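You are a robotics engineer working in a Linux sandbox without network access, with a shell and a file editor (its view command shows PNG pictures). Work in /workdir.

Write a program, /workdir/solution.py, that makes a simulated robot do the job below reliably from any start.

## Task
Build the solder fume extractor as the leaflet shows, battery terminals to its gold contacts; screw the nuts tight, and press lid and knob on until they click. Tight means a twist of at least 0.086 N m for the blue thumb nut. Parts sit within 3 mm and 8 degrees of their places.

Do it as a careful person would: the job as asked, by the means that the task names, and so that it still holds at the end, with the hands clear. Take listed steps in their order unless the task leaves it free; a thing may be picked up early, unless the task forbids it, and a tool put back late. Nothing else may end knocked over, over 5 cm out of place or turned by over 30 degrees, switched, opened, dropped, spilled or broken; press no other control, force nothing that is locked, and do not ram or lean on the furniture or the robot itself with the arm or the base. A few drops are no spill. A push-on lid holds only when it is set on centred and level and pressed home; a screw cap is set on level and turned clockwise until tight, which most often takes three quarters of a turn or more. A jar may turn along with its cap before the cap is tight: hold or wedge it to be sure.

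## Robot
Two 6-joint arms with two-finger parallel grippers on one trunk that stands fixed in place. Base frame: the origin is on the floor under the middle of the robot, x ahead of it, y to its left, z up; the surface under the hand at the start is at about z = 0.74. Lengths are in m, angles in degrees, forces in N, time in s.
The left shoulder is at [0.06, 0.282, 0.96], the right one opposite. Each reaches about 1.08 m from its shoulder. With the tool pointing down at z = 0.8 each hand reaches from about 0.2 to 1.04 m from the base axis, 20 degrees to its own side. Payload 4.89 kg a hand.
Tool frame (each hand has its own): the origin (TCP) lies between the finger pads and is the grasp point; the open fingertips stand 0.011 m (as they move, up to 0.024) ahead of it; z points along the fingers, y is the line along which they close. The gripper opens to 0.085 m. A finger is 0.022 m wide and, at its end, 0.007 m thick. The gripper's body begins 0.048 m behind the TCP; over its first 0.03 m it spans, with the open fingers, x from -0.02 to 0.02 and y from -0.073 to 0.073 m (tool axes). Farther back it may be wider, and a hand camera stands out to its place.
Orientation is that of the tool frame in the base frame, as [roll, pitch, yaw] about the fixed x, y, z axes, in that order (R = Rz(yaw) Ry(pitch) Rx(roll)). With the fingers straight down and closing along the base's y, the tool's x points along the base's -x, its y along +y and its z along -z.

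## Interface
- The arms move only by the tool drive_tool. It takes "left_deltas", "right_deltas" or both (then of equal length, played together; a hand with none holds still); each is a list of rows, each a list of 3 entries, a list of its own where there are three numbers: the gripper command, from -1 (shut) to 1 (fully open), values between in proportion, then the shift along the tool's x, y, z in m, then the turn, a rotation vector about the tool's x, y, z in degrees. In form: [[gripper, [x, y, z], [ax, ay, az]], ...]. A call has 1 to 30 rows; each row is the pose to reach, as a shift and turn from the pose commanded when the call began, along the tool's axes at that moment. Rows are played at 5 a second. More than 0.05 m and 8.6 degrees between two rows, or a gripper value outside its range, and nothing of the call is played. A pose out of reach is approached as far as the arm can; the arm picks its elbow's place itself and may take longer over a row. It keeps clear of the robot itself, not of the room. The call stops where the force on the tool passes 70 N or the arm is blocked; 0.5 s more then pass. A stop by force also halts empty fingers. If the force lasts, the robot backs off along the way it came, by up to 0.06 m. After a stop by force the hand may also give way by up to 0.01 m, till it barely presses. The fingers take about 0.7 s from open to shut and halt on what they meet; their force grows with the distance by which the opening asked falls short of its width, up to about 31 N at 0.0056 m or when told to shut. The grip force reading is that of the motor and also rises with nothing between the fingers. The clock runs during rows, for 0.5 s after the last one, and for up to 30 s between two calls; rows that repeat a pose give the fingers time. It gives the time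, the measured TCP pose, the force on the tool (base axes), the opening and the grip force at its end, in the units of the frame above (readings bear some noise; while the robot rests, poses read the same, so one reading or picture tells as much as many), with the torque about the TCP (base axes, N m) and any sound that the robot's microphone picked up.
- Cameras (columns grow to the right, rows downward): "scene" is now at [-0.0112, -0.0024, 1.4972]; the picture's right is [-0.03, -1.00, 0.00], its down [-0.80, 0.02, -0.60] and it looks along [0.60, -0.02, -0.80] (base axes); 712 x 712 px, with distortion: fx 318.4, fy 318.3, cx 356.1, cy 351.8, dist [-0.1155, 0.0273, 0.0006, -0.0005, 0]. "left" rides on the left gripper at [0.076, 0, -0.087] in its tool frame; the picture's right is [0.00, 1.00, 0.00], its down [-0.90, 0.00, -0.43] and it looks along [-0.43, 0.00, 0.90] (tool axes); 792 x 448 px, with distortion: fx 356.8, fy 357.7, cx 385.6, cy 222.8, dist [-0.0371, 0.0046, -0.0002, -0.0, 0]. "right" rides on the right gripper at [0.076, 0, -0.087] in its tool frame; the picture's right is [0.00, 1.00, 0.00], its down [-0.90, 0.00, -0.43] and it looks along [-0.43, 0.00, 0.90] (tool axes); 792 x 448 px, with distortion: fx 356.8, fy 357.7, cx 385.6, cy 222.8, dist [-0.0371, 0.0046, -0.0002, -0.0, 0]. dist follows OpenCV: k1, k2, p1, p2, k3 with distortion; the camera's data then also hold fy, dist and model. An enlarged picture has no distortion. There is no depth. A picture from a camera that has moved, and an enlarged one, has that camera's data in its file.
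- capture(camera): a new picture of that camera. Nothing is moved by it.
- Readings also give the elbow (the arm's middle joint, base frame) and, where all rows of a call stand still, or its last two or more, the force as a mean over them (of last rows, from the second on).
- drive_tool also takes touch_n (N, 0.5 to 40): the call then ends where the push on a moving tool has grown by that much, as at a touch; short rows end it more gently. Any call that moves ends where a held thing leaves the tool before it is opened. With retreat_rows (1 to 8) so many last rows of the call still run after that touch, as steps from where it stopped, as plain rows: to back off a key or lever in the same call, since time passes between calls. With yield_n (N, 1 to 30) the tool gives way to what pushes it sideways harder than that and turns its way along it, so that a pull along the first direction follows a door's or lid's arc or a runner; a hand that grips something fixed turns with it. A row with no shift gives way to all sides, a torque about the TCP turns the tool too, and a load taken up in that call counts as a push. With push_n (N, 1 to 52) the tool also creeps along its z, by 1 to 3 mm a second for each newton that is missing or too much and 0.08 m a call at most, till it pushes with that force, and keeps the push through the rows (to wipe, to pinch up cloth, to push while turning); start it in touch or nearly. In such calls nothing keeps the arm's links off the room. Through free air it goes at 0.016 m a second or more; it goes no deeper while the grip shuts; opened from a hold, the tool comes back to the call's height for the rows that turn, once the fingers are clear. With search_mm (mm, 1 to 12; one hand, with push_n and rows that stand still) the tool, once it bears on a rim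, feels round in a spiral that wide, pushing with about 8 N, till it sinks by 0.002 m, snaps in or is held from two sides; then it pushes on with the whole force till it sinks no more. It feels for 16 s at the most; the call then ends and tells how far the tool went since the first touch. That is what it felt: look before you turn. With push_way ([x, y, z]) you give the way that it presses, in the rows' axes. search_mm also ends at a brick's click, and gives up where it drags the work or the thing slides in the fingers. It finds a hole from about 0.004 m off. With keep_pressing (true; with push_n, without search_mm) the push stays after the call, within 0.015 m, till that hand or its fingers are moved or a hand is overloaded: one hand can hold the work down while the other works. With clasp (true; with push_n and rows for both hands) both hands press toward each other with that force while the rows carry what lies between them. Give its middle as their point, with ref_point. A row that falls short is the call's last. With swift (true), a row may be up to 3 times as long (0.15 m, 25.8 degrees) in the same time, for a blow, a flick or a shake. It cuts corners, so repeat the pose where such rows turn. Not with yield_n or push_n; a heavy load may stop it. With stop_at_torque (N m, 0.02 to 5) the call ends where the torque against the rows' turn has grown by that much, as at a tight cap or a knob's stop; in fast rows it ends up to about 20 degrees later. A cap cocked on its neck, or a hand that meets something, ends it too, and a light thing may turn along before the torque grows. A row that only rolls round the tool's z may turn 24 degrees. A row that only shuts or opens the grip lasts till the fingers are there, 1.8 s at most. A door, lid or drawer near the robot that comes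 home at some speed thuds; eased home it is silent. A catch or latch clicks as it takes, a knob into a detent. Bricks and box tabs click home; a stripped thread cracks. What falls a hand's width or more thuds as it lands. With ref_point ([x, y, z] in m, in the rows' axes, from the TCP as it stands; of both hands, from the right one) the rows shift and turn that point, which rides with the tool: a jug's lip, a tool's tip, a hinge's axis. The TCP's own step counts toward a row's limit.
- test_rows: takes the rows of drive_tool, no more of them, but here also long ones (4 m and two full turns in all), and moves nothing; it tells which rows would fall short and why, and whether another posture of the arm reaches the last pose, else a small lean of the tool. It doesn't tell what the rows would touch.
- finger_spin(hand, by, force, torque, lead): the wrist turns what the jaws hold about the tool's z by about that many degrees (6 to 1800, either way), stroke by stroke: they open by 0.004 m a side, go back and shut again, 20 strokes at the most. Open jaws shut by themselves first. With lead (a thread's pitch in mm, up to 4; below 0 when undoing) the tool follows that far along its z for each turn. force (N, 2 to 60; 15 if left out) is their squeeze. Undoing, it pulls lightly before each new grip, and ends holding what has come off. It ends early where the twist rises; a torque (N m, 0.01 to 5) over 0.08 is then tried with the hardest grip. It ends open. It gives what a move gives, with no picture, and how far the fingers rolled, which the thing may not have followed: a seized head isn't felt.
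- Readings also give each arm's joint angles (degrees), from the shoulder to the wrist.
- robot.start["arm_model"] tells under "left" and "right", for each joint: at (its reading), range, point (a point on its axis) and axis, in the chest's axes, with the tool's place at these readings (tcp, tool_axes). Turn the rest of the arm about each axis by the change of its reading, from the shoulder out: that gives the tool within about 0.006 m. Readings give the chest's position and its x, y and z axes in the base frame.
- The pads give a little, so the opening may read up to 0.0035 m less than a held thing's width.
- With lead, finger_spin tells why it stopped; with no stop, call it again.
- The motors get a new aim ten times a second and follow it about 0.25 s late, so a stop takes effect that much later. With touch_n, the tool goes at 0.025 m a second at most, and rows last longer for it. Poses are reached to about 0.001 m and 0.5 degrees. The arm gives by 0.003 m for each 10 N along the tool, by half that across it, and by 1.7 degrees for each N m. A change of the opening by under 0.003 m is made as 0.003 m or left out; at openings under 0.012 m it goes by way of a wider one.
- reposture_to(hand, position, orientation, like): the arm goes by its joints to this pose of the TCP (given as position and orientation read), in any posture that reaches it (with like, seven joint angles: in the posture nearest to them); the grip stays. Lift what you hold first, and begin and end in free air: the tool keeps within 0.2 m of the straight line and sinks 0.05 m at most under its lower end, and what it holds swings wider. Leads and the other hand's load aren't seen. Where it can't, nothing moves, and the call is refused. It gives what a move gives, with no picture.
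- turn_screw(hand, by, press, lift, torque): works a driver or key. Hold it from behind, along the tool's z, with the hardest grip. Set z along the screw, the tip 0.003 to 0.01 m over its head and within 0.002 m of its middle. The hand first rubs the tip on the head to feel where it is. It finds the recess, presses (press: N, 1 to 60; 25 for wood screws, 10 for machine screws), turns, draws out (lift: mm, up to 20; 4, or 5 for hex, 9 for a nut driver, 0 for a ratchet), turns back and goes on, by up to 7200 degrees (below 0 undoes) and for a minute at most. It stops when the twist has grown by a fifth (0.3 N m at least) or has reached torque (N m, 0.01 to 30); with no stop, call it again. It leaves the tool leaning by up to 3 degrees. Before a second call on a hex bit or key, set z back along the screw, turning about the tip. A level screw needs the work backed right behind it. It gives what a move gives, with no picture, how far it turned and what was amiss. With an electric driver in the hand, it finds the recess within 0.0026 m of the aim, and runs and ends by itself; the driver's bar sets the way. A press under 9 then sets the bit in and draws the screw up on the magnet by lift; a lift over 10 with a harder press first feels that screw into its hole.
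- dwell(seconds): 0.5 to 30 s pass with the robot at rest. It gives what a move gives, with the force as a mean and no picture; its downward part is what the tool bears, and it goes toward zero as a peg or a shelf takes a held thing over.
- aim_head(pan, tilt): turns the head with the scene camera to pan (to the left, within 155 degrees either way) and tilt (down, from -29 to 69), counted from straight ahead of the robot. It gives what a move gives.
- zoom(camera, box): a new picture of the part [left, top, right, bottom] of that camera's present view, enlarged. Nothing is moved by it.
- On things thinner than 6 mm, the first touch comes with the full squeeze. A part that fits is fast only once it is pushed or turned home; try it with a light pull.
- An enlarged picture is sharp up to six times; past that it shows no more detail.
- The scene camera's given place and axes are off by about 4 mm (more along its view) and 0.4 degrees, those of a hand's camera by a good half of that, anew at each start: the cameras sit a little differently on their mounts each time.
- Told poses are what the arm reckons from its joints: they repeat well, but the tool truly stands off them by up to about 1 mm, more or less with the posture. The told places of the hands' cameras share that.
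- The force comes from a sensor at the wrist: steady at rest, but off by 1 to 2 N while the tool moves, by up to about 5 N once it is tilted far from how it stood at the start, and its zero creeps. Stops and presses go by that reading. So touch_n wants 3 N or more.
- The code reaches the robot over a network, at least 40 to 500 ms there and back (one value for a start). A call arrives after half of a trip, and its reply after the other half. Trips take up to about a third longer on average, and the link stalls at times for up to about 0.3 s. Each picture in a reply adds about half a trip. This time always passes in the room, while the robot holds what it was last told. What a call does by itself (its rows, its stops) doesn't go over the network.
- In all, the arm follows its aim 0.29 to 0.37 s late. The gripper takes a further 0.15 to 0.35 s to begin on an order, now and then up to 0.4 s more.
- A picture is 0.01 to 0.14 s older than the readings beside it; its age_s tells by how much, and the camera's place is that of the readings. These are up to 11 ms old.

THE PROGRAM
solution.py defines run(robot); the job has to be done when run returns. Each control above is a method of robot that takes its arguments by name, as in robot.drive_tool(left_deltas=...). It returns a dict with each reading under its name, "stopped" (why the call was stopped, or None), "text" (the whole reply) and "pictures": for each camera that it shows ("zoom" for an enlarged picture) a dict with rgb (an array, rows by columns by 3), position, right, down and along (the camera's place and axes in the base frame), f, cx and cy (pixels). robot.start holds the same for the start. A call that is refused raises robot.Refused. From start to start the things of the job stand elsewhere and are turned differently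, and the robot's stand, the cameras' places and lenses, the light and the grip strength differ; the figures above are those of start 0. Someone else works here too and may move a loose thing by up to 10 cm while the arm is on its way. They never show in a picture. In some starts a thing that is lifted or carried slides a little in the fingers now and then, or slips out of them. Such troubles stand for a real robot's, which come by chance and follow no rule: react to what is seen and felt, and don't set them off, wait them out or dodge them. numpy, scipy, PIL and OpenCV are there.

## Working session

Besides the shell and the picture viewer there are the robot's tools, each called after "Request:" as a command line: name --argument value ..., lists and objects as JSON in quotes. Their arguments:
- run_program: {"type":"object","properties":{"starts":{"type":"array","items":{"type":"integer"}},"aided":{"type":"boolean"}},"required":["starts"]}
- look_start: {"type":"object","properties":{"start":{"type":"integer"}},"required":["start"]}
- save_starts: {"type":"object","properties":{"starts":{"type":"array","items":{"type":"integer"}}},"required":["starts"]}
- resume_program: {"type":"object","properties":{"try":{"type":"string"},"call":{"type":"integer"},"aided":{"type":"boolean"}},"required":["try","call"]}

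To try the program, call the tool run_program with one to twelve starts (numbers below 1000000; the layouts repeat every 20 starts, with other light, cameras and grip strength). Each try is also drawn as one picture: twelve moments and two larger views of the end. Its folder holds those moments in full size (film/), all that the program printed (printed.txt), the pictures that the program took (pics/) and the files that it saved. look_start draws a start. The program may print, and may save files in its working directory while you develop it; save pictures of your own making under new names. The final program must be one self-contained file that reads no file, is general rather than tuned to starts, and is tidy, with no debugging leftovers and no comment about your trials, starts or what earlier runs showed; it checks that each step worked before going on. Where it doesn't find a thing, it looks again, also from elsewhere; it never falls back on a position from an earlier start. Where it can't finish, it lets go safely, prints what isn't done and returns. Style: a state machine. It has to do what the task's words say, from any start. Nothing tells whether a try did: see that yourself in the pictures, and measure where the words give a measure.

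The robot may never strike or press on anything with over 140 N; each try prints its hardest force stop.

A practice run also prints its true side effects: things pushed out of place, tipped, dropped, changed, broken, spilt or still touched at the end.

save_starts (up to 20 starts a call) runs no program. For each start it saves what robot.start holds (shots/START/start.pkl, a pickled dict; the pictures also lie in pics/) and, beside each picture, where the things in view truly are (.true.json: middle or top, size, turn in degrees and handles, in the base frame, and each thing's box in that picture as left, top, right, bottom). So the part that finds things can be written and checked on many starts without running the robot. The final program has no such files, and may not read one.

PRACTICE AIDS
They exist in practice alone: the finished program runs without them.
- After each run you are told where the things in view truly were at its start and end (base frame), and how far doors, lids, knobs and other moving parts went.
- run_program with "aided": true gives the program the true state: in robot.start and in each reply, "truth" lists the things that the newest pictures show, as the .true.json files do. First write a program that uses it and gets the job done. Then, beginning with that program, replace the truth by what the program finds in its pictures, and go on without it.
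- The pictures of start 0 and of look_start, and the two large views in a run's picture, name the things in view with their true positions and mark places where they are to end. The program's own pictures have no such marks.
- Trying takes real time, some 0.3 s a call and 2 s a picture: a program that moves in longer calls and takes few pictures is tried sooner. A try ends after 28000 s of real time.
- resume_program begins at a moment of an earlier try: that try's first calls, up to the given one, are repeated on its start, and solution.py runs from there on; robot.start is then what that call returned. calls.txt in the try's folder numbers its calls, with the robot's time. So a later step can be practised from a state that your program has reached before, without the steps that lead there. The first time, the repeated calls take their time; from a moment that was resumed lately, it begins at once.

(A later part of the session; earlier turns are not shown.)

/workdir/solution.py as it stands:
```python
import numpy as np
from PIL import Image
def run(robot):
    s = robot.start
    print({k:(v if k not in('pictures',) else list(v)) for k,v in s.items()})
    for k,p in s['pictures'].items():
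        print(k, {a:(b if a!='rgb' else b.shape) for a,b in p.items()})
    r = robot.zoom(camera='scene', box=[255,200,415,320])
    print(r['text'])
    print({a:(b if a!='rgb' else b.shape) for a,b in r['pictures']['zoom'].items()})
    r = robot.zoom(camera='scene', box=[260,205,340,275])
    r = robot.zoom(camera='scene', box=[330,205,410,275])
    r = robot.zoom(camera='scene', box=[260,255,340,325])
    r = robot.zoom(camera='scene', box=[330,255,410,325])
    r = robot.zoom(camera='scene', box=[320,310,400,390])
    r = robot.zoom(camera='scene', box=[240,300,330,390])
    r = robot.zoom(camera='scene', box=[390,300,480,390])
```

View /workdir/dev/v/leaf.png

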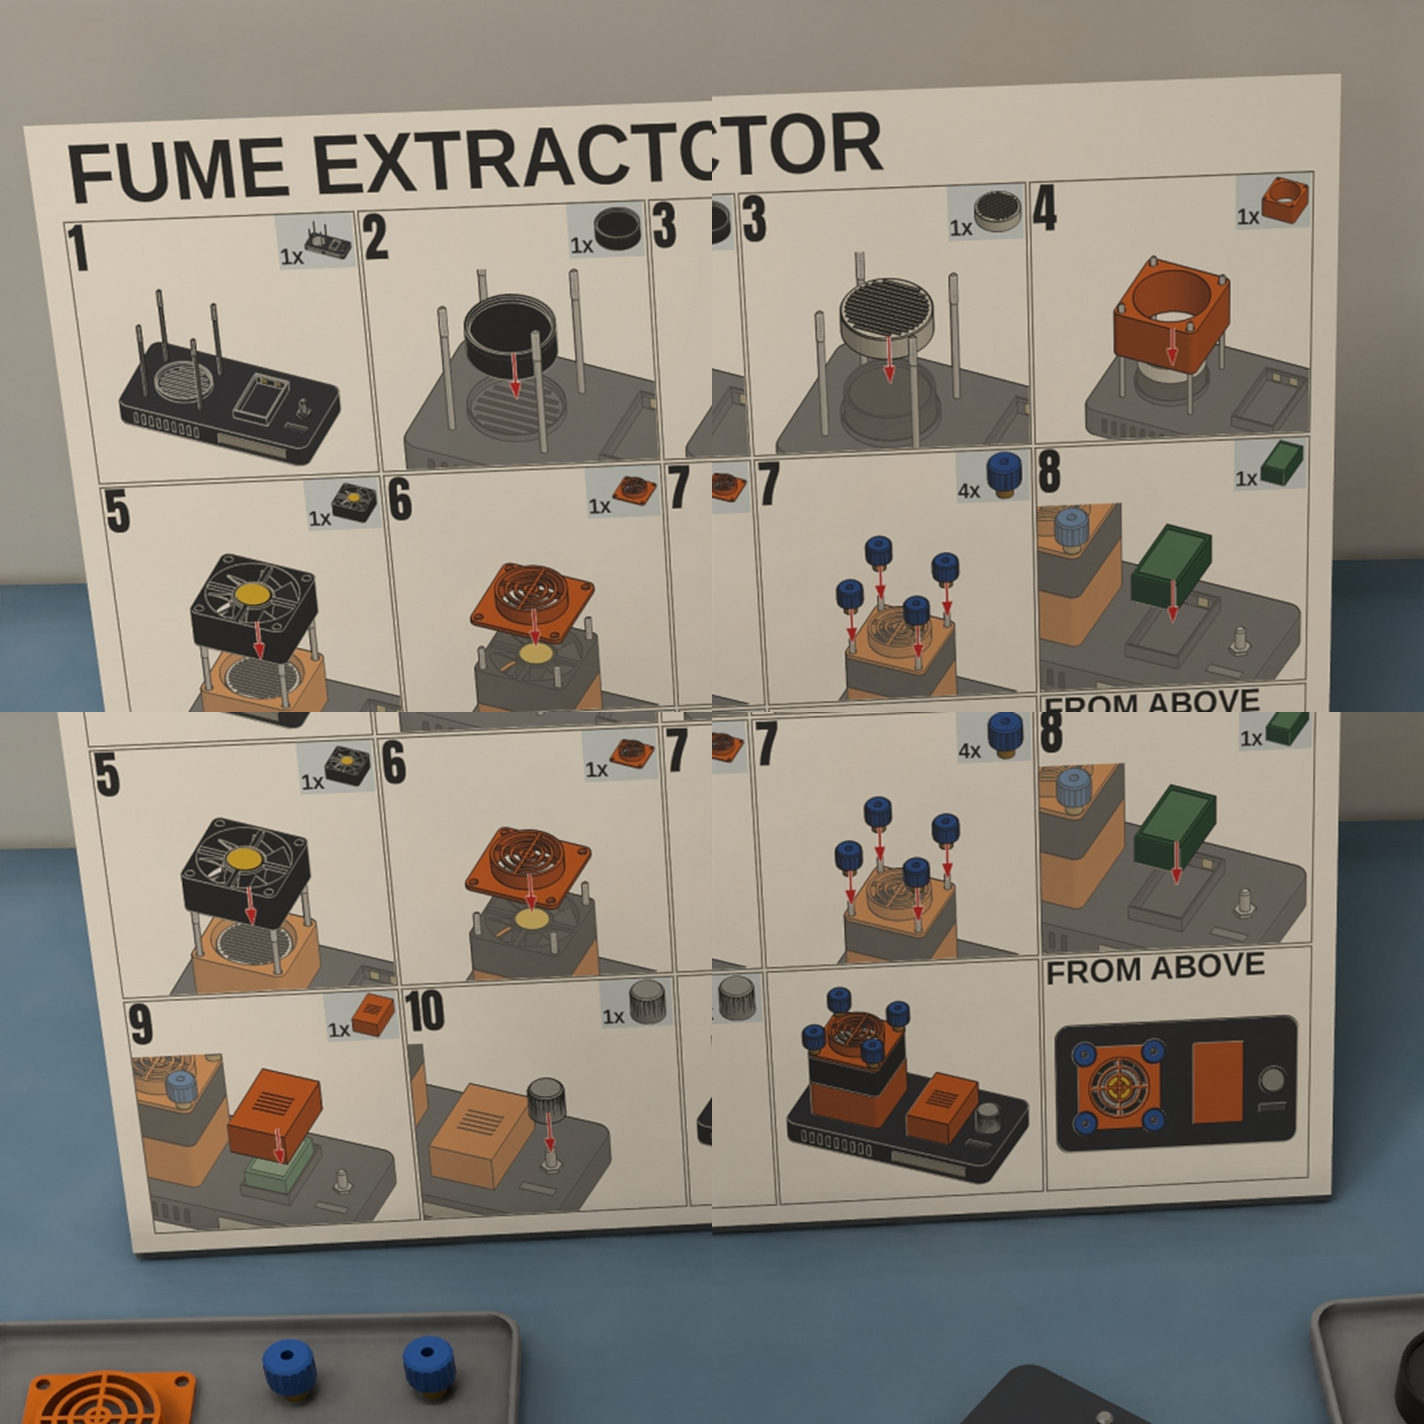

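View /workdir/dev/v/trays.png

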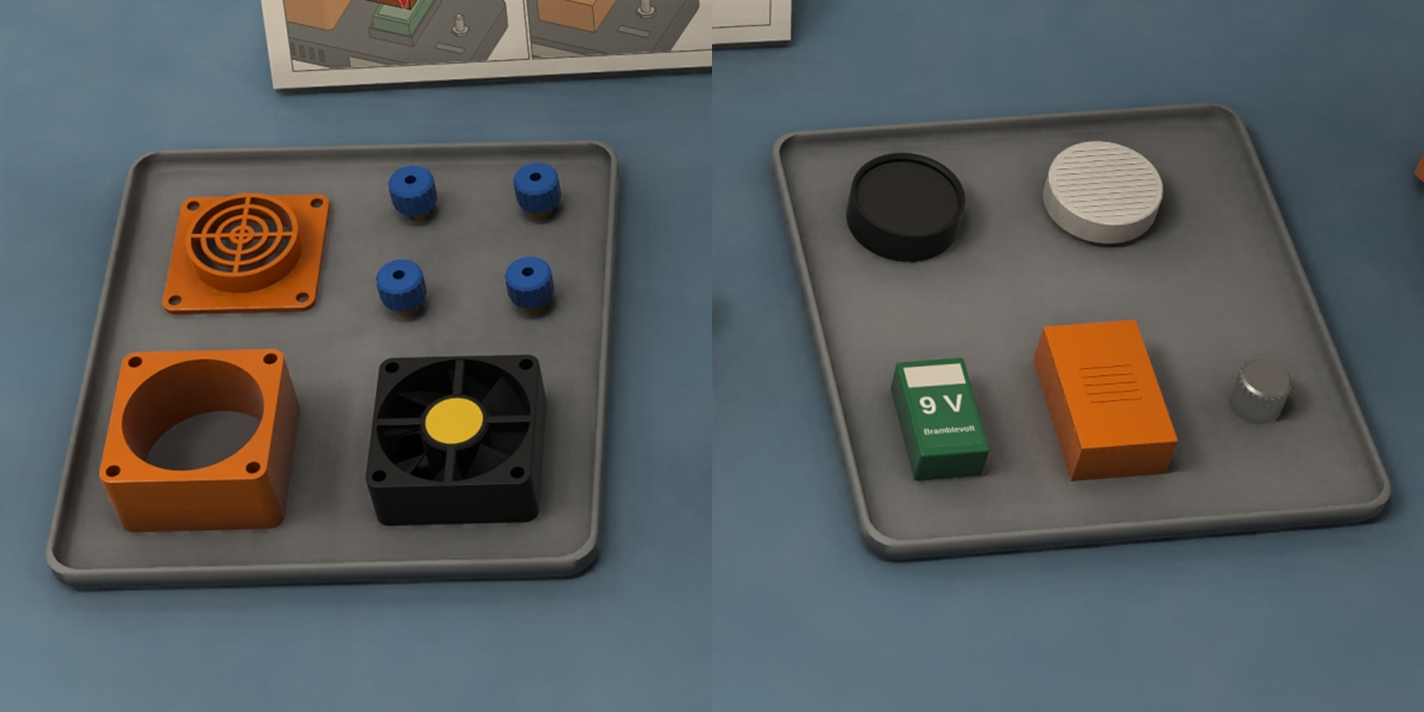

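View /workdir/dev/v/lay0.png

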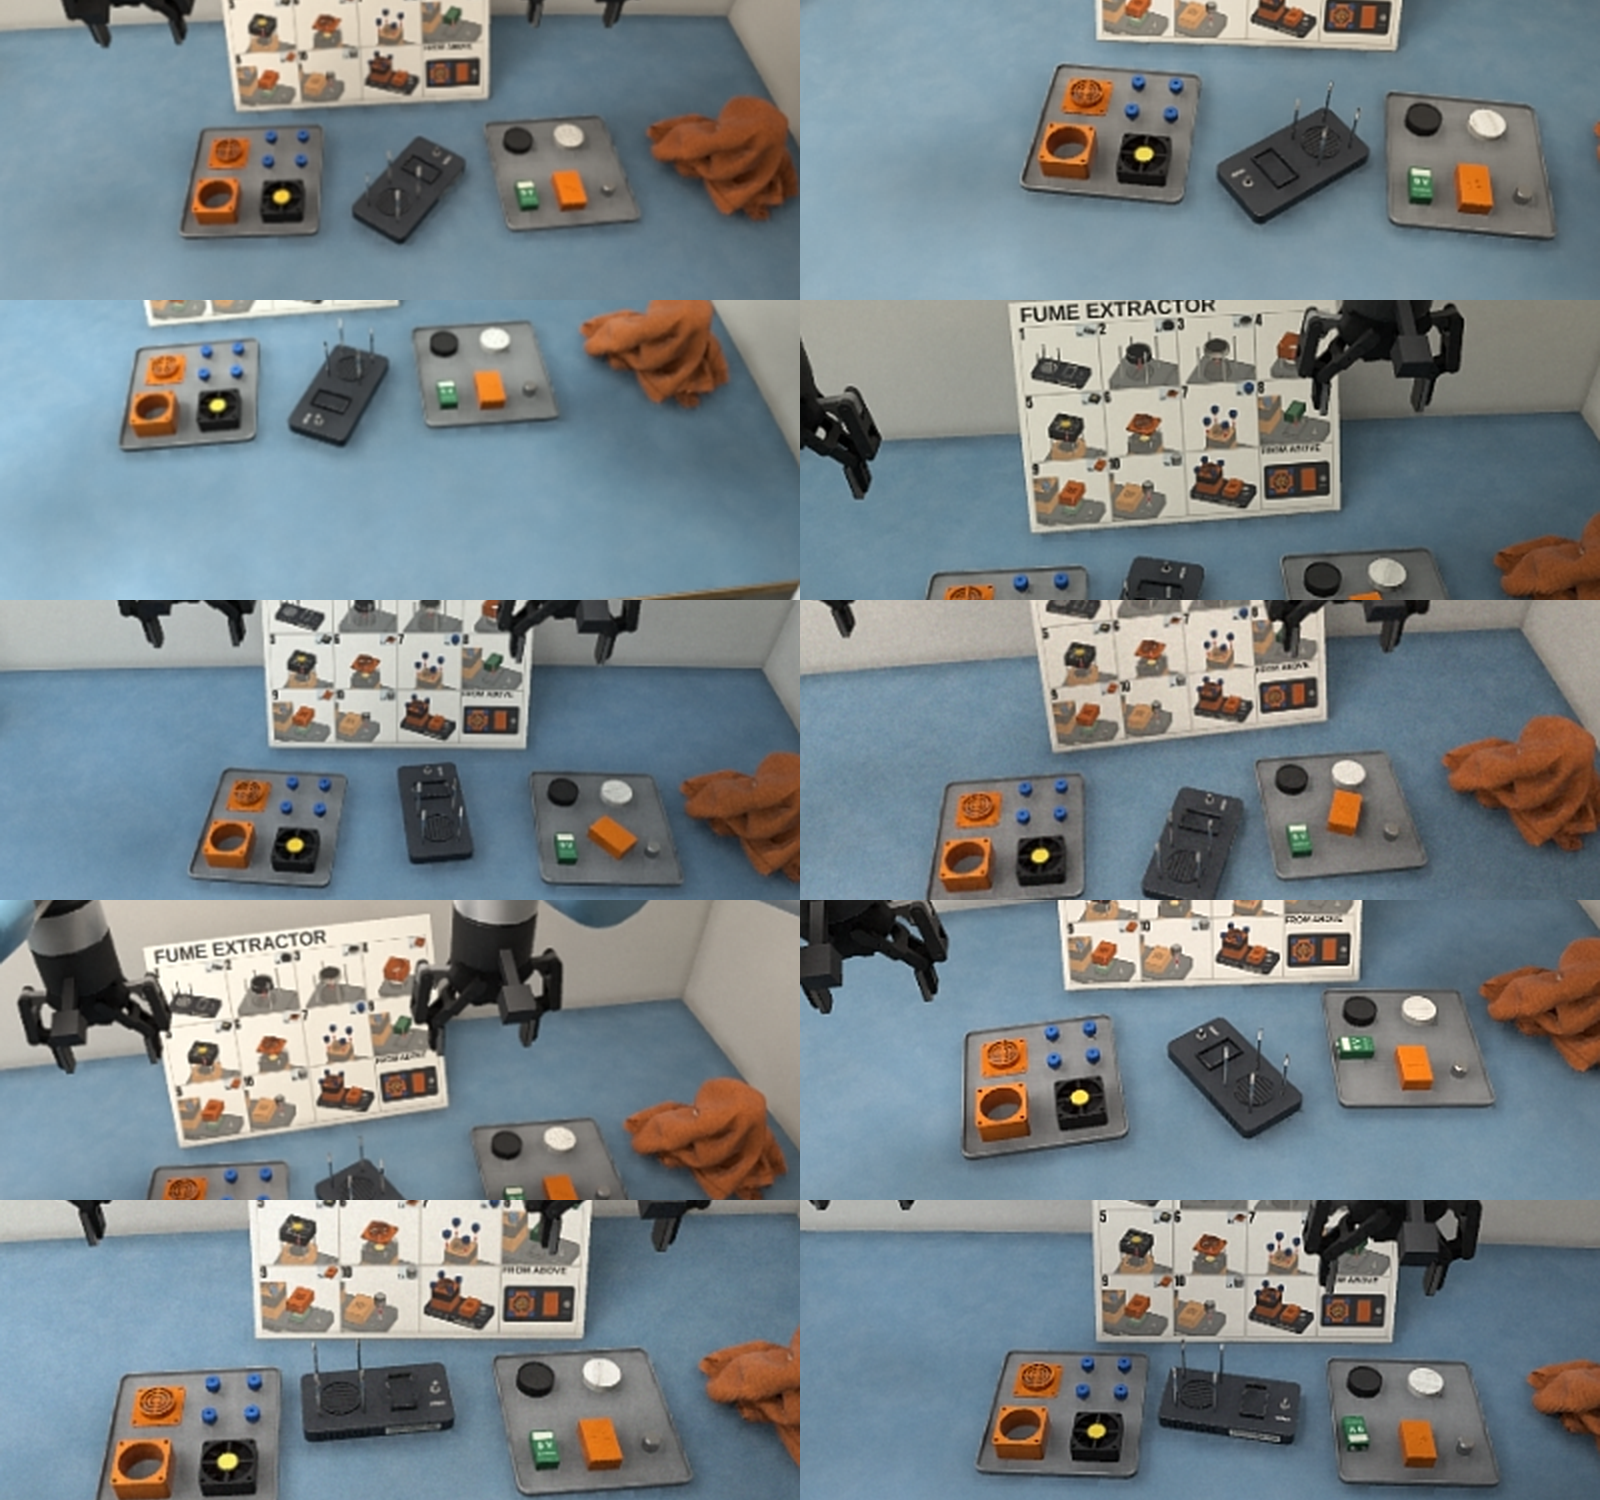

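View /workdir/dev/v/lay1.png

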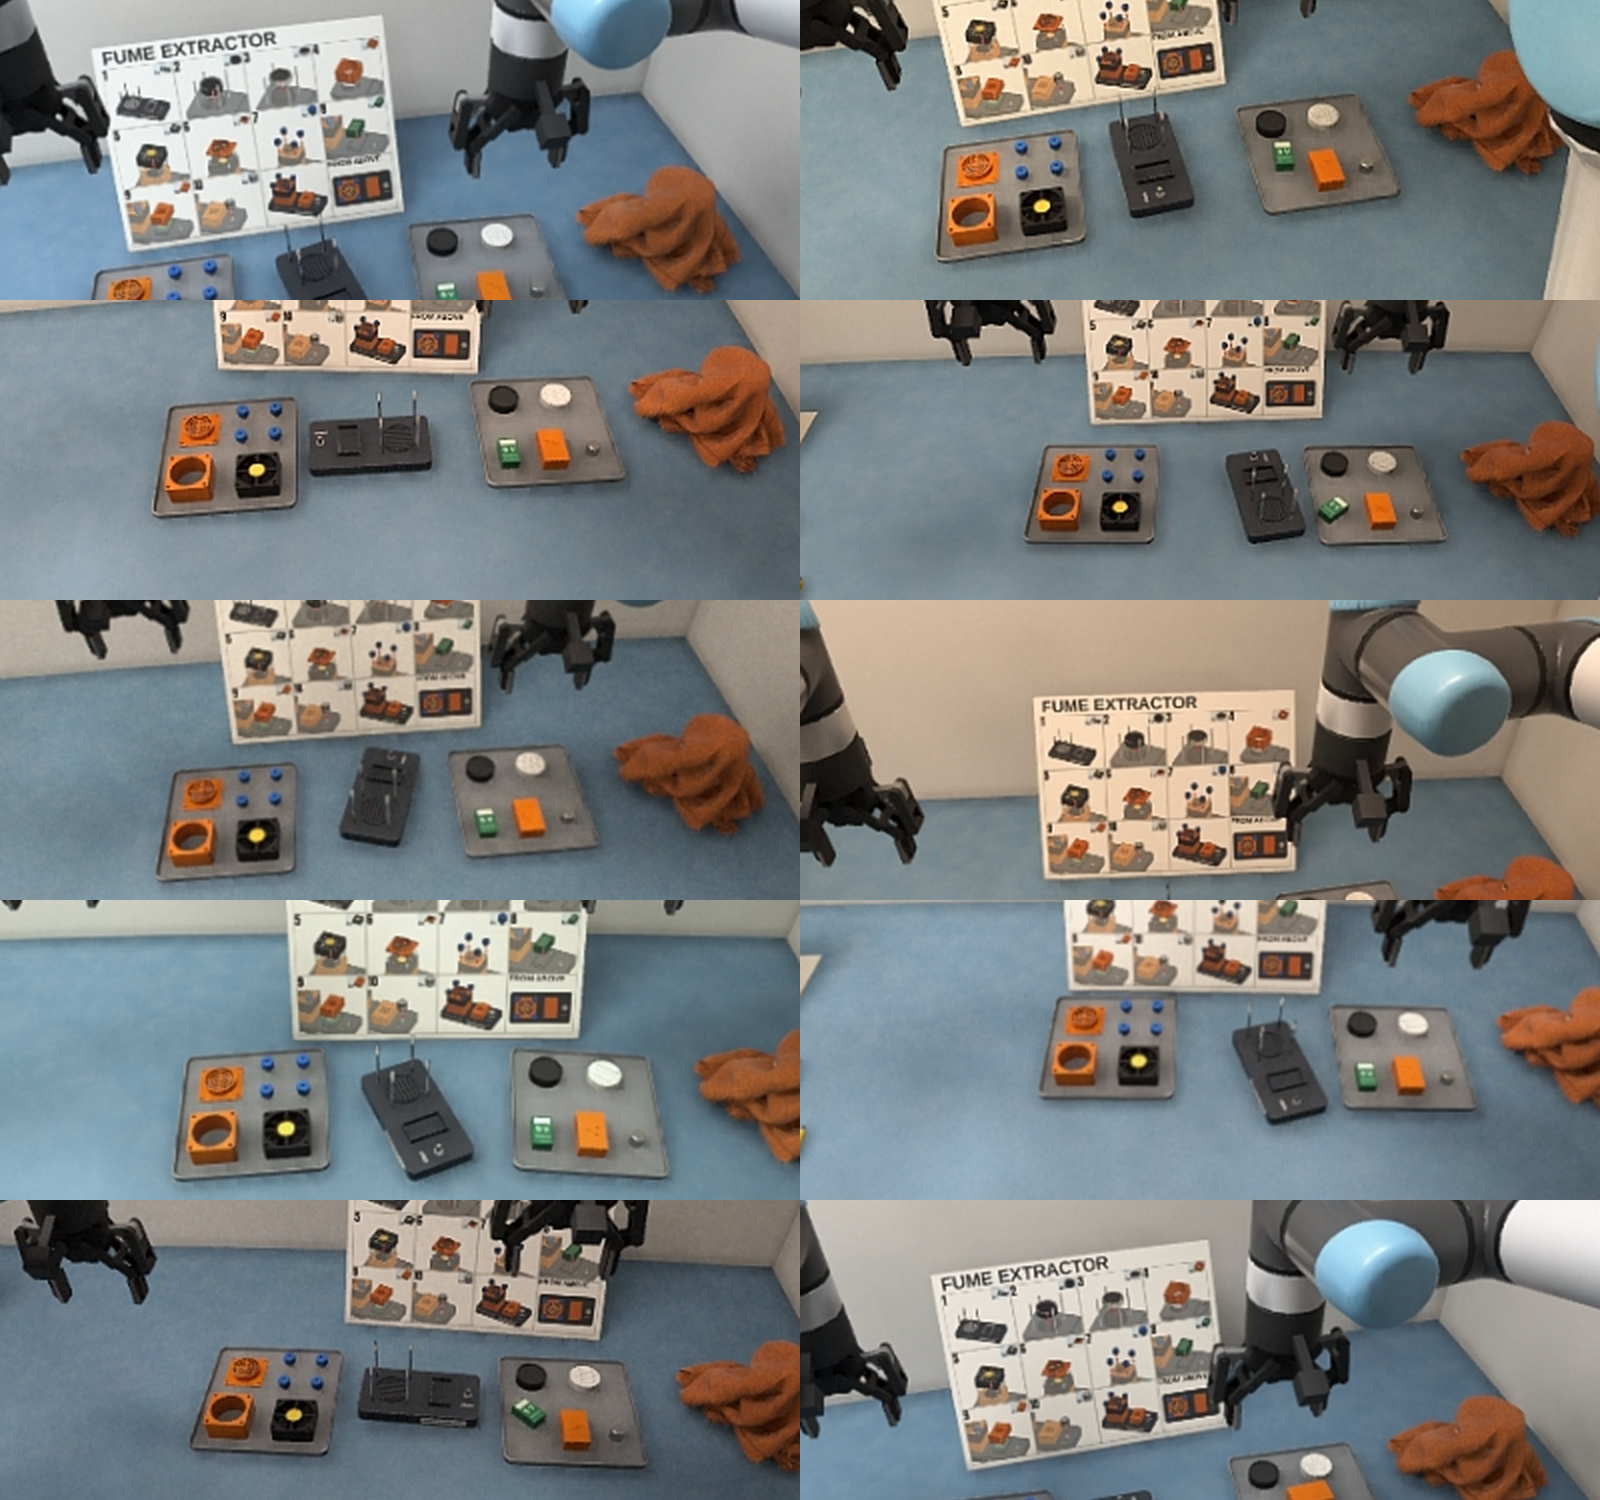

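```bash
cd /workdir; python3 - <<'EOF'
import json,pickle,numpy as np
for i in range(20):
    t=json.load(open(f'shots/{i}/pics/000_scene.true.json'))['things']
    s=pickle.load(open(f'shots/{i}/start.pkl','rb'))
    d={}
    for x in t: d.setdefault(x['name'],[]).append(x)
    f=lambda n:'%s %s'%(d[n][0]['centre'][:2],d[n][0].get('yaw'))
    print(i,'base',f('extractor base'),d['extractor base'][0]['foot_top_z'],'bat',f('nine volt battery'),'lid',f('battery lid'),'knob',f('speed knob'))
    print('    T1',f('fan parts tray'),'T2',f('filter parts tray'),'guard',f('finger guard'),'fan',f('extractor fan'),'carb',f('carbon filter'), len(t))
    p=s['pictures']
    print('    L',s['left_position'],s['left_orientation'],'R',s['right_position'],s['right_orientation'],'cam',p['scene']['position'],p['scene']['f'],p['left']['f'],p['right']['f'],p['left']['rgb'].shape, p['scene']['rgb'].shape,s['chest position'])
EOF
```

```text
0 base [0.57, -0.04] -37.0 [0.74, 0.834] bat [0.55, -0.21] -86.0 lid [0.555, -0.274] -86.0 knob [0.559, -0.336] -86.0
    T1 [0.599, 0.192] -90.0 T2 [0.602, -0.269] -86.0 guard [0.651, 0.239] -90.0 fan [0.547, 0.145] -90.0 carb [0.657, -0.213] -86.0 16
    L [0.6095, 0.2864, 1.0137] [180.0, 0.0, 180.0] R [0.6205, -0.2362, 1.0189] [-180.0, 0.0, 180.0] cam [-0.0112 -0.0024  1.4972] 318.4 356.8 356.8 (448, 792, 3) (712, 712, 3) [-0.0002, 0.0001, 0.9599]
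1 base [0.566, -0.036] 131.0 [0.74, 0.834] bat [0.551, -0.19] -90.0 lid [0.551, -0.254] -90.0 knob [0.551, -0.316] -90.0
    T1 [0.599, 0.192] -90.0 T2 [0.599, -0.252] -90.0 guard [0.651, 0.239] -90.0 fan [0.547, 0.145] -90.0 carb [0.657, -0.2] -90.0 16
    L [0.5749, 0.2472, 1.0099] [-180.0, 0.0, 180.0] R [0.5264, -0.1911, 1.0886] [179.9, 0.0, 180.0] cam [-0.0133  0.0083  1.495 ] 382.7 356.8 356.8 (448, 792, 3) (712, 712, 3) [-0.0001, 0.0, 0.96]
2 base [0.666, 0.017] 153.0 [0.74, 0.834] bat [0.649, -0.141] -90.0 lid [0.649, -0.205] -90.0 knob [0.649, -0.267] -90.0
    T1 [0.699, 0.242] -90.0 T2 [0.697, -0.203] -90.0 guard [0.751, 0.289] -90.0 fan [0.647, 0.195] -90.0 carb [0.755, -0.151] -90.0 16
    L [0.6105, 0.2961, 1.0686] [180.0, 0.0, -180.0] R [0.5993, -0.2179, 0.9986] [-180.0, -0.1, -180.0] cam [-0.0147 -0.0068  1.4932] 332.8 356.8 356.8 (448, 792, 3) (712, 712, 3) [-0.0002, 0.0, 0.9601]
3 base [0.61, 0.011] -15.0 [0.74, 0.834] bat [0.551, -0.19] -90.0 lid [0.59, -0.246] 97.0 knob [0.551, -0.316] -90.0
    T1 [0.599, 0.192] -90.0 T2 [0.599, -0.252] -90.0 guard [0.651, 0.239] -90.0 fan [0.547, 0.145] -90.0 carb [0.657, -0.2] -90.0 16
    L [0.5345, 0.3049, 1.0499] [-180.0, 0.0, 180.0] R [0.6018, -0.2037, 1.0665] [180.0, 0.0, -180.0] cam [-0.0022 -0.0057  1.5115] 405.4 356.8 356.8 (448, 792, 3) (712, 712, 3) [0.0002, 0.0002, 0.9601]
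4 base [0.627, -0.042] 6.0 [0.74, 0.834] bat [0.557, -0.227] -92.0 lid [0.573, -0.298] 130.0 knob [0.552, -0.353] -92.0
    T1 [0.607, 0.196] -94.0 T2 [0.603, -0.291] -92.0 guard [0.663, 0.239] -94.0 fan [0.552, 0.154] -94.0 carb [0.662, -0.241] -92.0 16
    L [0.6216, 0.2382, 1.0678] [-180.0, 0.0, 180.0] R [0.5898, -0.1703, 1.0672] [-179.9, 0.0, 179.9] cam [-6.9000e-03  2.0000e-04  1.5032e+00] 331.5 356.8 356.8 (448, 792, 3) (712, 712, 3) [0.0001, -0.0, 0.96]
5 base [0.555, -0.053] -22.0 [0.74, 0.834] bat [0.551, -0.19] -90.0 lid [0.588, -0.26] -112.0 knob [0.551, -0.316] -90.0
    T1 [0.599, 0.192] -90.0 T2 [0.599, -0.252] -90.0 guard [0.651, 0.239] -90.0 fan [0.547, 0.145] -90.0 carb [0.657, -0.2] -90.0 16
    L [0.6566, 0.3596, 1.0597] [-180.0, 0.0, 180.0] R [0.5269, -0.1907, 1.092] [180.0, 0.0, -180.0] cam [-0.0079 -0.008   1.5022] 358.2 356.8 356.8 (448, 792, 3) (712, 712, 3) [-0.0, -0.0, 0.9599]
6 base [0.569, -0.074] -154.0 [0.74, 0.834] bat [0.559, -0.269] -94.0 lid [0.555, -0.333] -94.0 knob [0.551, -0.395] -94.0
    T1 [0.596, 0.145] -96.0 T2 [0.603, -0.334] -94.0 guard [0.653, 0.187] -96.0 fan [0.54, 0.104] -96.0 carb [0.664, -0.286] -94.0 16
    L [0.6084, 0.2025, 1.04] [180.0, 0.0, 180.0] R [0.5282, -0.1876, 1.0743] [-180.0, 0.0, 180.0] cam [-0.0032 -0.0138  1.5113] 348.3 356.8 356.8 (448, 792, 3) (712, 712, 3) [0.0002, 0.0, 0.9601]
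7 base [0.62, -0.151] 26.0 [0.74, 0.834] bat [0.642, -0.317] -8.0 lid [0.595, -0.382] -98.0 knob [0.586, -0.443] -98.0
    T1 [0.652, 0.09] -89.0 T2 [0.642, -0.387] -98.0 guard [0.703, 0.139] -89.0 fan [0.601, 0.042] -89.0 carb [0.707, -0.344] -98.0 16
    L [0.5251, 0.1973, 1.0346] [180.0, 0.0, -179.9] R [0.6894, -0.3593, 1.0707] [-179.8, 0.1, -179.9] cam [-0.0095 -0.012   1.5006] 388.5 356.8 356.8 (448, 792, 3) (712, 712, 3) [0.0002, 0.0001, 0.96]
8 base [0.638, -0.022] -87.0 [0.74, 0.834] bat [0.554, -0.208] -89.0 lid [0.555, -0.272] -89.0 knob [0.556, -0.334] -89.0
    T1 [0.599, 0.192] -90.0 T2 [0.603, -0.27] -89.0 guard [0.651, 0.239] -90.0 fan [0.547, 0.145] -90.0 carb [0.661, -0.217] -89.0 16
    L [0.5671, 0.2618, 1.073] [180.0, 0.0, 180.0] R [0.5195, -0.2111, 1.082] [180.0, 0.0, -180.0] cam [-0.0072 -0.0054  1.503 ] 420.5 356.8 356.8 (448, 792, 3) (712, 712, 3) [0.0, 0.0001, 0.9601]
9 base [0.66, -0.02] -99.0 [0.74, 0.834] bat [0.615, -0.178] 95.0 lid [0.601, -0.254] -90.0 knob [0.601, -0.316] -90.0
    T1 [0.649, 0.192] -90.0 T2 [0.649, -0.252] -90.0 guard [0.701, 0.239] -90.0 fan [0.597, 0.145] -90.0 carb [0.707, -0.2] -90.0 16
    L [0.6541, 0.368, 1.0659] [-180.0, 0.0, -180.0] R [0.5412, -0.1463, 1.0612] [-180.0, 0.0, -180.0] cam [-0.0063  0.0023  1.5042] 387.7 356.8 356.8 (448, 792, 3) (712, 712, 3) [-0.0001, 0.0001, 0.9599]
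10 base [0.648, -0.034] -165.0 [0.74, 0.834] bat [0.607, -0.196] -94.0 lid [0.602, -0.26] -94.0 knob [0.597, -0.322] -94.0
    T1 [0.649, 0.192] -90.0 T2 [0.65, -0.262] -94.0 guard [0.701, 0.239] -90.0 fan [0.597, 0.145] -90.0 carb [0.712, -0.214] -94.0 16
    L [0.6032, 0.2344, 1.0587] [-180.0, 0.0, 179.9] R [0.5691, -0.2529, 1.0138] [-180.0, -0.1, 180.0] cam [-0.0028 -0.0164  1.513 ] 356.7 356.8 356.8 (448, 792, 3) (712, 712, 3) [0.0002, 0.0001, 0.9601]
11 base [0.663, -0.059] -175.0 [0.74, 0.834] bat [0.642, -0.252] -98.0 lid [0.601, -0.304] -90.0 knob [0.601, -0.366] -90.0
    T1 [0.649, 0.142] -90.0 T2 [0.649, -0.302] -90.0 guard [0.701, 0.189] -90.0 fan [0.597, 0.095] -90.0 carb [0.707, -0.25] -90.0 16
    L [0.5119, 0.2296, 1.0879] [179.9, 0.0, 179.9] R [0.6614, -0.2181, 0.9962] [180.0, 0.0, 180.0] cam [-0.01   -0.0139  1.5004] 351.0 356.8 356.8 (448, 792, 3) (712, 712, 3) [0.0001, 0.0001, 0.9601]
12 base [0.641, -0.014] 89.0 [0.74, 0.834] bat [0.609, -0.212] -91.0 lid [0.608, -0.276] -91.0 knob [0.606, -0.338] -91.0
    T1 [0.649, 0.192] -90.0 T2 [0.656, -0.275] -91.0 guard [0.701, 0.239] -90.0 fan [0.597, 0.145] -90.0 carb [0.715, -0.224] -91.0 15
    L [0.6745, 0.3434, 1.0449] [-180.0, 0.0, -180.0] R [0.5307, -0.1797, 1.0797] [-180.0, 0.0, -179.9] cam [-0.0112 -0.0064  1.4975] 338.8 356.8 356.8 (448, 792, 3) (712, 712, 3) [0.0, 0.0, 0.9601]
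13 base [0.644, -0.124] 9.0 [0.74, 0.834] bat [0.609, -0.233] -143.0 lid [0.601, -0.304] -90.0 knob [0.601, -0.366] -90.0
    T1 [0.662, 0.148] -92.0 T2 [0.649, -0.302] -90.0 guard [0.716, 0.194] -92.0 fan [0.609, 0.103] -92.0 carb [0.707, -0.25] -90.0 16
    L [0.6316, 0.2277, 1.0422] [-180.0, 0.0, 180.0] R [0.6699, -0.2701, 0.9884] [179.9, 0.1, -179.9] cam [-0.0072 -0.002   1.5027] 310.5 356.8 356.8 (448, 792, 3) (712, 712, 3) [0.0, -0.0, 0.96]
14 base [0.619, -0.04] -17.0 [0.74, 0.834] bat [0.551, -0.19] -90.0 lid [0.551, -0.254] -90.0 knob [0.551, -0.316] -90.0
    T1 [0.599, 0.192] -90.0 T2 [0.599, -0.252] -90.0 guard [0.651, 0.239] -90.0 fan [0.547, 0.145] -90.0 carb [0.657, -0.2] -90.0 16
    L [0.6504, 0.2552, 1.0346] [-180.0, -0.1, -179.9] R [0.5834, -0.2445, 0.9916] [180.0, 0.0, -180.0] cam [-0.0089 -0.0075  1.5008] 318.2 356.8 356.8 (448, 792, 3) (712, 712, 3) [0.0001, 0.0001, 0.96]
15 base [0.581, -0.019] -144.0 [0.74, 0.834] bat [0.588, -0.208] 48.0 lid [0.554, -0.282] -84.0 knob [0.56, -0.344] -84.0
    T1 [0.599, 0.192] -90.0 T2 [0.602, -0.276] -84.0 guard [0.651, 0.239] -90.0 fan [0.547, 0.145] -90.0 carb [0.654, -0.218] -84.0 16
    L [0.5297, 0.335, 1.0319] [180.0, 0.0, 179.9] R [0.5274, -0.1897, 1.0344] [180.0, 0.0, -180.0] cam [ 8.0000e-04 -6.0000e-03  1.5179e+00] 318.9 356.8 356.8 (448, 792, 3) (712, 712, 3) [-0.0001, -0.0, 0.9601]
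16 base [0.586, -0.026] -157.0 [0.74, 0.834] bat [0.558, -0.191] -95.0 lid [0.553, -0.254] -95.0 knob [0.547, -0.316] -95.0
    T1 [0.601, 0.192] -85.0 T2 [0.601, -0.257] -95.0 guard [0.649, 0.243] -85.0 fan [0.554, 0.14] -85.0 carb [0.663, -0.21] -95.0 16
    L [0.6635, 0.3814, 1.0499] [180.0, 0.0, 180.0] R [0.6568, -0.2603, 1.0419] [180.0, 0.0, -180.0] cam [-7.9000e-03 -4.0000e-04  1.5016e+00] 360.1 356.8 356.8 (448, 792, 3) (712, 712, 3) [-0.0001, -0.0001, 0.9599]
17 base [0.611, -0.109] -163.0 [0.74, 0.834] bat [0.601, -0.24] -90.0 lid [0.601, -0.304] -90.0 knob [0.601, -0.366] -90.0
    T1 [0.663, 0.146] -89.0 T2 [0.649, -0.302] -90.0 guard [0.715, 0.193] -89.0 fan [0.612, 0.098] -89.0 carb [0.707, -0.25] -90.0 16
    L [0.6617, 0.2592, 1.0827] [180.0, 0.0, 180.0] R [0.5086, -0.2357, 1.0652] [180.0, 0.0, 180.0] cam [-1.0800e-02  1.2000e-03  1.4977e+00] 323.4 356.8 356.8 (448, 792, 3) (712, 712, 3) [-0.0, 0.0001, 0.9599]
18 base [0.707, 0.018] -93.0 [0.74, 0.834] bat [0.683, -0.14] -46.0 lid [0.651, -0.204] -90.0 knob [0.651, -0.266] -90.0
    T1 [0.699, 0.242] -90.0 T2 [0.699, -0.202] -90.0 guard [0.751, 0.289] -90.0 fan [0.647, 0.195] -90.0 carb [0.757, -0.15] -90.0 16
    L [0.6053, 0.3876, 1.0149] [-180.0, 0.0, -180.0] R [0.5801, -0.1225, 1.0873] [180.0, 0.0, 180.0] cam [-0.0048  0.005   1.5068] 348.7 356.8 356.8 (448, 792, 3) (712, 712, 3) [-0.0001, 0.0001, 0.9598]
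19 base [0.574, -0.051] 0.0 [0.74, 0.834] bat [0.549, -0.303] 178.0 lid [0.599, -0.321] 3.0 knob [0.549, -0.38] -92.0
    T1 [0.606, 0.15] -93.0 T2 [0.599, -0.319] -92.0 guard [0.661, 0.193] -93.0 fan [0.551, 0.106] -93.0 carb [0.66, -0.269] -92.0 16
    L [0.6394, 0.2463, 0.9888] [-180.0, 0.0, 180.0] R [0.5146, -0.2219, 1.0183] [-180.0, 0.0, 180.0] cam [-0.0024 -0.0186  1.515 ] 341.6 356.8 356.8 (448, 792, 3) (712, 712, 3) [0.0001, -0.0, 0.9601]
```

```bash
cd /workdir; cat > dev/lib0.py <<'EOF'
import numpy as np, pickle, time
from scipy.spatial.transform import Rotation as Rot
CAM_P=np.array([0.076,0,-0.087])
def down(yaw):
    return Rot.from_euler('xyz',[180,0,180+yaw],degrees=True).as_matrix()
class Dev:
    def __init__(s,robot):
        s.r=robot; s.last=dict(robot.start); s.grip={'left':1.0,'right':1.0}; s.shots=[]
    def upd(s,r):
        s.last.update(r); return r
    def pose(s,h):
        return np.array(s.last[h+'_position']),Rot.from_euler('xyz',s.last[h+'_orientation'],degrees=True).as_matrix()
    def go(s,h,p,R=None,grip=None,step=0.04,astep=8,**kw):
        p0,R0=s.pose(h)
        if R is None: R=R0
        if grip is not None: s.grip[h]=grip
        d=R0.T@(np.array(p)-p0); w=Rot.from_matrix(R0.T@R).as_rotvec(degrees=True)
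        n=int(max(1,np.ceil(np.linalg.norm(d)/step),np.ceil(np.linalg.norm(w)/astep)))
        rows=[[s.grip[h],list(d*(i/n)),list(w*(i/n))] for i in range(1,n+1)]
        if n<29 and not kw: rows+= [rows[-1]]*2
        return s.upd(s.r.drive_tool(**{h+'_deltas':rows},**kw))
    def view(s,h,target,yaw,dist,ang=20,tilt=0):
        R=down(yaw)@Rot.from_euler('y',tilt,degrees=True).as_matrix()
        ray=np.array([-np.sin(np.radians(ang)),0,np.cos(np.radians(ang))])
        p=np.array(target)-R@(CAM_P+dist*ray)
        return s.go(h,p,R)
    def zoom(s,h,target,half,tag=''):
        p,R=s.pose(h)
        q=R.T@(np.array(target)-p)-CAM_P
        al=np.array([-0.43,0,0.9029]); dn=np.array([-0.9029,0,-0.43])
        z=q@al; u=385.6+356.8*q[1]/z; v=222.8+357.7*(q@dn)/z
        hh=max(356.8*half/z,37.4); hw=hh*792/448
        hh=min(hh,224);hw=min(hw,396)
        u=np.clip(u,hw,792-hw); v=np.clip(v,hh,448-hh)
        box=[int(u-hw),int(v-hh),int(u+hw),int(v+hh)]
        r=s.r.zoom(camera=h,box=box)
        pic=r['pictures']['zoom']
        s.shots.append(dict(tag=tag,hand=h,pic=pic,p=p,R=R,box=box,opening=s.last[h+'_opening']))
        print(len(s.shots)-1,tag,box,pic['rgb'].shape,pic['f'],pic['cx'],pic['cy'],p)
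        return pic
    def save(s,name='shots.pkl'):
        pickle.dump(s.shots,open(name,'wb'))
EOF
cat dev/lib0.py > solution.py; cat >> solution.py <<'EOF'
def run(robot):
    D=Dev(robot)
    T={t['name']:t for t in robot.start['truth']}
    b=np.array(T['extractor base']['centre']); 
    t0=time.time()
    r=D.view('left',b,0,0.30)
    print(r['text']); print(r.keys(), list(r['pictures']), time.time()-t0)
    for yaw,dist in ((0,0.30),(-37,0.26),(53,0.26),(-127,0.26),(-37,0.22)):
        r=D.view('left',b,yaw,dist)
        print(r['left_joint angles'],r['stopped'])
        D.zoom('left',b,0.09,'base')
        c,s=np.cos(np.radians(-37)),np.sin(np.radians(-37))
        D.zoom('left',b+np.array([c,s,0])*-0.04,0.05,'base_studs')
        D.zoom('left',b+np.array([c,s,0])*0.04-[0,0,0.02],0.045,'base_bay')
    D.view('left',b+[0,0.2,0],0,0.3)
    for n in ('fan duct','extractor fan','finger guard','blue thumb nut'):
        c=np.array(T[n]['centre'])
        for yaw,ang in ((0,10),(-90,33)):
            D.view('left',c,yaw,0.20,ang)
            D.zoom('left',c,0.04 if 'nut' not in n else 0.01,n)
    D.go('left',[0.55,0.3,1.0],down(0))
    for n in ('carbon filter','dust filter','nine volt battery','battery lid','speed knob'):
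        c=np.array(T[n]['centre'])
        for yaw,ang in ((0,10),(90,33))+(((170,33),) if 'nine' in n else ()):
            D.view('right',c,yaw,0.20,ang)
            D.zoom('right',c,0.035 if 'knob' not in n else 0.01,n)
        if 'nine' in n: D.view('right',c,60,0.20,ang)
    D.save()
    print(time.time()-t0)
EOF
```

```text
(no output)
```

Request:
run_program --starts '[0]' --aided true

```text
start 0: the program ran to its end; ended at 93 s after 62 calls; force stops 0; side effects: none; picture: runs/003_start0/film.png
truly, at the start (base frame, m): extractor base middle [0.57, -0.04, 0.787], turned -37.0 degrees; carbon filter middle [0.657, -0.213, 0.752], turned -86.0 degrees; dust filter middle [0.662, -0.295, 0.751], turned -86.0 degrees; fan duct middle [0.547, 0.239, 0.76], turned -90.0 degrees; extractor fan middle [0.547, 0.145, 0.756], turned -90.0 degrees; finger guard middle [0.651, 0.239, 0.75], turned -90.0 degrees; nine volt battery middle [0.55, -0.21, 0.752], turned -86.0 degrees; battery lid middle [0.555, -0.274, 0.754], turned -86.0 degrees; speed knob middle [0.559, -0.336, 0.752], turned -86.0 degrees; blue thumb nut middle [0.622, 0.173, 0.754], turned -90.0 degrees; blue thumb nut middle [0.672, 0.173, 0.754], turned -90.0 degrees; blue thumb nut middle [0.622, 0.123, 0.754], turned -90.0 degrees; blue thumb nut middle [0.672, 0.123, 0.754], turned -90.0 degrees; filter parts tray middle [0.602, -0.269, 0.746], turned -86.0 degrees; fan parts tray middle [0.599, 0.192, 0.746], turned -90.0 degrees; orange workshop t-shirt middle [0.609, -0.539, 0.776], its own corners (two of the hem, then the upper outer ends) [[0.613, -0.458, 0.742], [0.632, -0.534, 0.741], [0.511, -0.555, 0.741], [0.682, -0.478, 0.743]], the middle of its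 top edge [0.557, -0.629, 0.742], 17% lying open
truly, at the end (base frame, m): extractor base middle [0.57, -0.04, 0.787], turned -37.0 degrees; carbon filter middle [0.657, -0.213, 0.752], turned -86.0 degrees; dust filter middle [0.662, -0.295, 0.751], turned -86.0 degrees; fan duct middle [0.547, 0.239, 0.76], turned -90.0 degrees; extractor fan middle [0.547, 0.145, 0.756], turned -90.0 degrees; finger guard middle [0.651, 0.239, 0.75], turned -90.0 degrees; nine volt battery middle [0.55, -0.21, 0.752], turned -86.0 degrees; battery lid middle [0.555, -0.274, 0.754], turned -86.0 degrees; speed knob middle [0.559, -0.336, 0.752], turned -86.0 degrees; blue thumb nut middle [0.622, 0.173, 0.754], turned -90.0 degrees; blue thumb nut middle [0.672, 0.173, 0.754], turned -90.0 degrees; blue thumb nut middle [0.622, 0.123, 0.754], turned -90.0 degrees; blue thumb nut middle [0.672, 0.123, 0.754], turned -90.0 degrees; filter parts tray middle [0.602, -0.269, 0.746], turned -86.0 degrees; orange workshop t-shirt middle [0.609, -0.539, 0.776], its own corners (two of the hem, then the upper outer ends) [[0.613, -0.458, 0.742], [0.632, -0.534, 0.741], [0.511, -0.555, 0.741], [0.682, -0.478, 0.743]], the middle of its top edge [0.557, -0.629, 0.742], 17% lying open; fan parts tray middle [0.599, 0.192, 0.746], turned -90.0 degrees
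92, 3) 1360.5 595.2 395.5 [ 0.5626 -0.0498  0.944 ]
[30.5, 29.3, 0.0, 82.4, 111.9, 89.7, 175.4] None
9 base [163, 45, 611, 298] (447, 792, 3) 616.4 393.3 314.3 [ 0.5711 -0.0381  0.944 ]
10 base_studs [268, 157, 502, 289] (447, 792, 3) 1201.2 398.0 222.7 [ 0.5711 -0.0381  0.944 ]
11 base_bay [277, 46, 500, 172] (447, 792, 3) 1247.6 385.5 624.4 [ 0.5711 -0.0381  0.944 ]
[30.4, 29.2, 0.0, 82.5, 112.0, 89.7, 175.3] None
12 base [164, 44, 613, 298] (447, 792, 3) 615.0 390.6 315.0 [ 0.5713 -0.0371  0.9441]
13 base_studs [270, 156, 503, 288] (447, 792, 3) 1204.8 392.8 226.1 [ 0.5713 -0.0371  0.9441]
14 base_bay [278, 45, 502, 171] (447, 792, 3) 1246.1 380.2 627.4 [ 0.5713 -0.0371  0.9441]
15 fan duct [255, 50, 517, 199] (447, 792, 3) 1057.5 394.6 517.5 [0.5879 0.239  0.8691]
16 fan duct [258, 198, 511, 341] (447, 792, 3) 1107.4 399.4 77.4 [0.5471 0.2726 0.8415]
17 extractor fan [254, 51, 517, 200] (447, 792, 3) 1057.5 396.1 514.4 [0.5879 0.1443 0.8641]
18 extractor fan [256, 198, 510, 342] (447, 792, 3) 1101.5 404.0 76.5 [0.5478 0.1783 0.837 ]
19 finger guard [255, 50, 516, 197] (447, 792, 3) 1068.6 396.1 523.5 [0.6923 0.2387 0.8602]
20 finger guard [258, 197, 512, 341] (447, 792, 3) 1101.5 397.8 79.8 [0.6508 0.2718 0.8307]
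21 blue thumb nut [319, 87, 451, 162] (447, 792, 3) 2108.8 399.3 805.7 [0.7129 0.1228 0.863 ]
22 blue thumb nut [318, 232, 451, 307] (447, 792, 3) 2117.5 402.7 -54.0 [0.6722 0.156  0.8348]
23 carbon filter [271, 59, 500, 188] (447, 792, 3) 1220.3 396.2 565.3 [ 0.6981 -0.2132  0.8624]
24 carbon filter [274, 206, 498, 332] (447, 792, 3) 1252.4 394.4 60.3 [ 0.6575 -0.2457  0.8324]
25 dust filter [273, 59, 501, 188] (447, 792, 3) 1222.6 390.9 566.0 [ 0.7029 -0.2952  0.8614]
26 dust filter [274, 205, 497, 331] (447, 792, 3) 1258.3 396.2 63.2 [ 0.6621 -0.3273  0.8321]
27 nine volt battery [271, 58, 501, 188] (447, 792, 3) 1212.8 394.4 565.0 [ 0.5913 -0.21    0.8608]
28 nine volt battery [273, 206, 495, 332] (447, 792, 3) 1260.6 401.6 59.2 [ 0.5501 -0.2431  0.8335]
29 nine volt battery [274, 207, 497, 333] (447, 792, 3) 1258.3 396.2 56.1 [ 0.5823 -0.2149  0.8325]
30 battery lid [270, 59, 500, 188] (447, 792, 3) 1214.7 398.0 563.8 [ 0.5959 -0.274   0.8638]
31 battery lid [274, 206, 496, 332] (447, 792, 3) 1260.6 398.1 59.2 [ 0.5555 -0.3069  0.8349]
32 speed knob [320, 86, 452, 161] (447, 792, 3) 2111.3 393.6 812.3 [ 0.6002 -0.3362  0.8616]
33 speed knob [319, 231, 451, 306] (447, 792, 3) 2125.9 399.6 -49.1 [ 0.5587 -0.3685  0.8329]
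116.84966540336609
```

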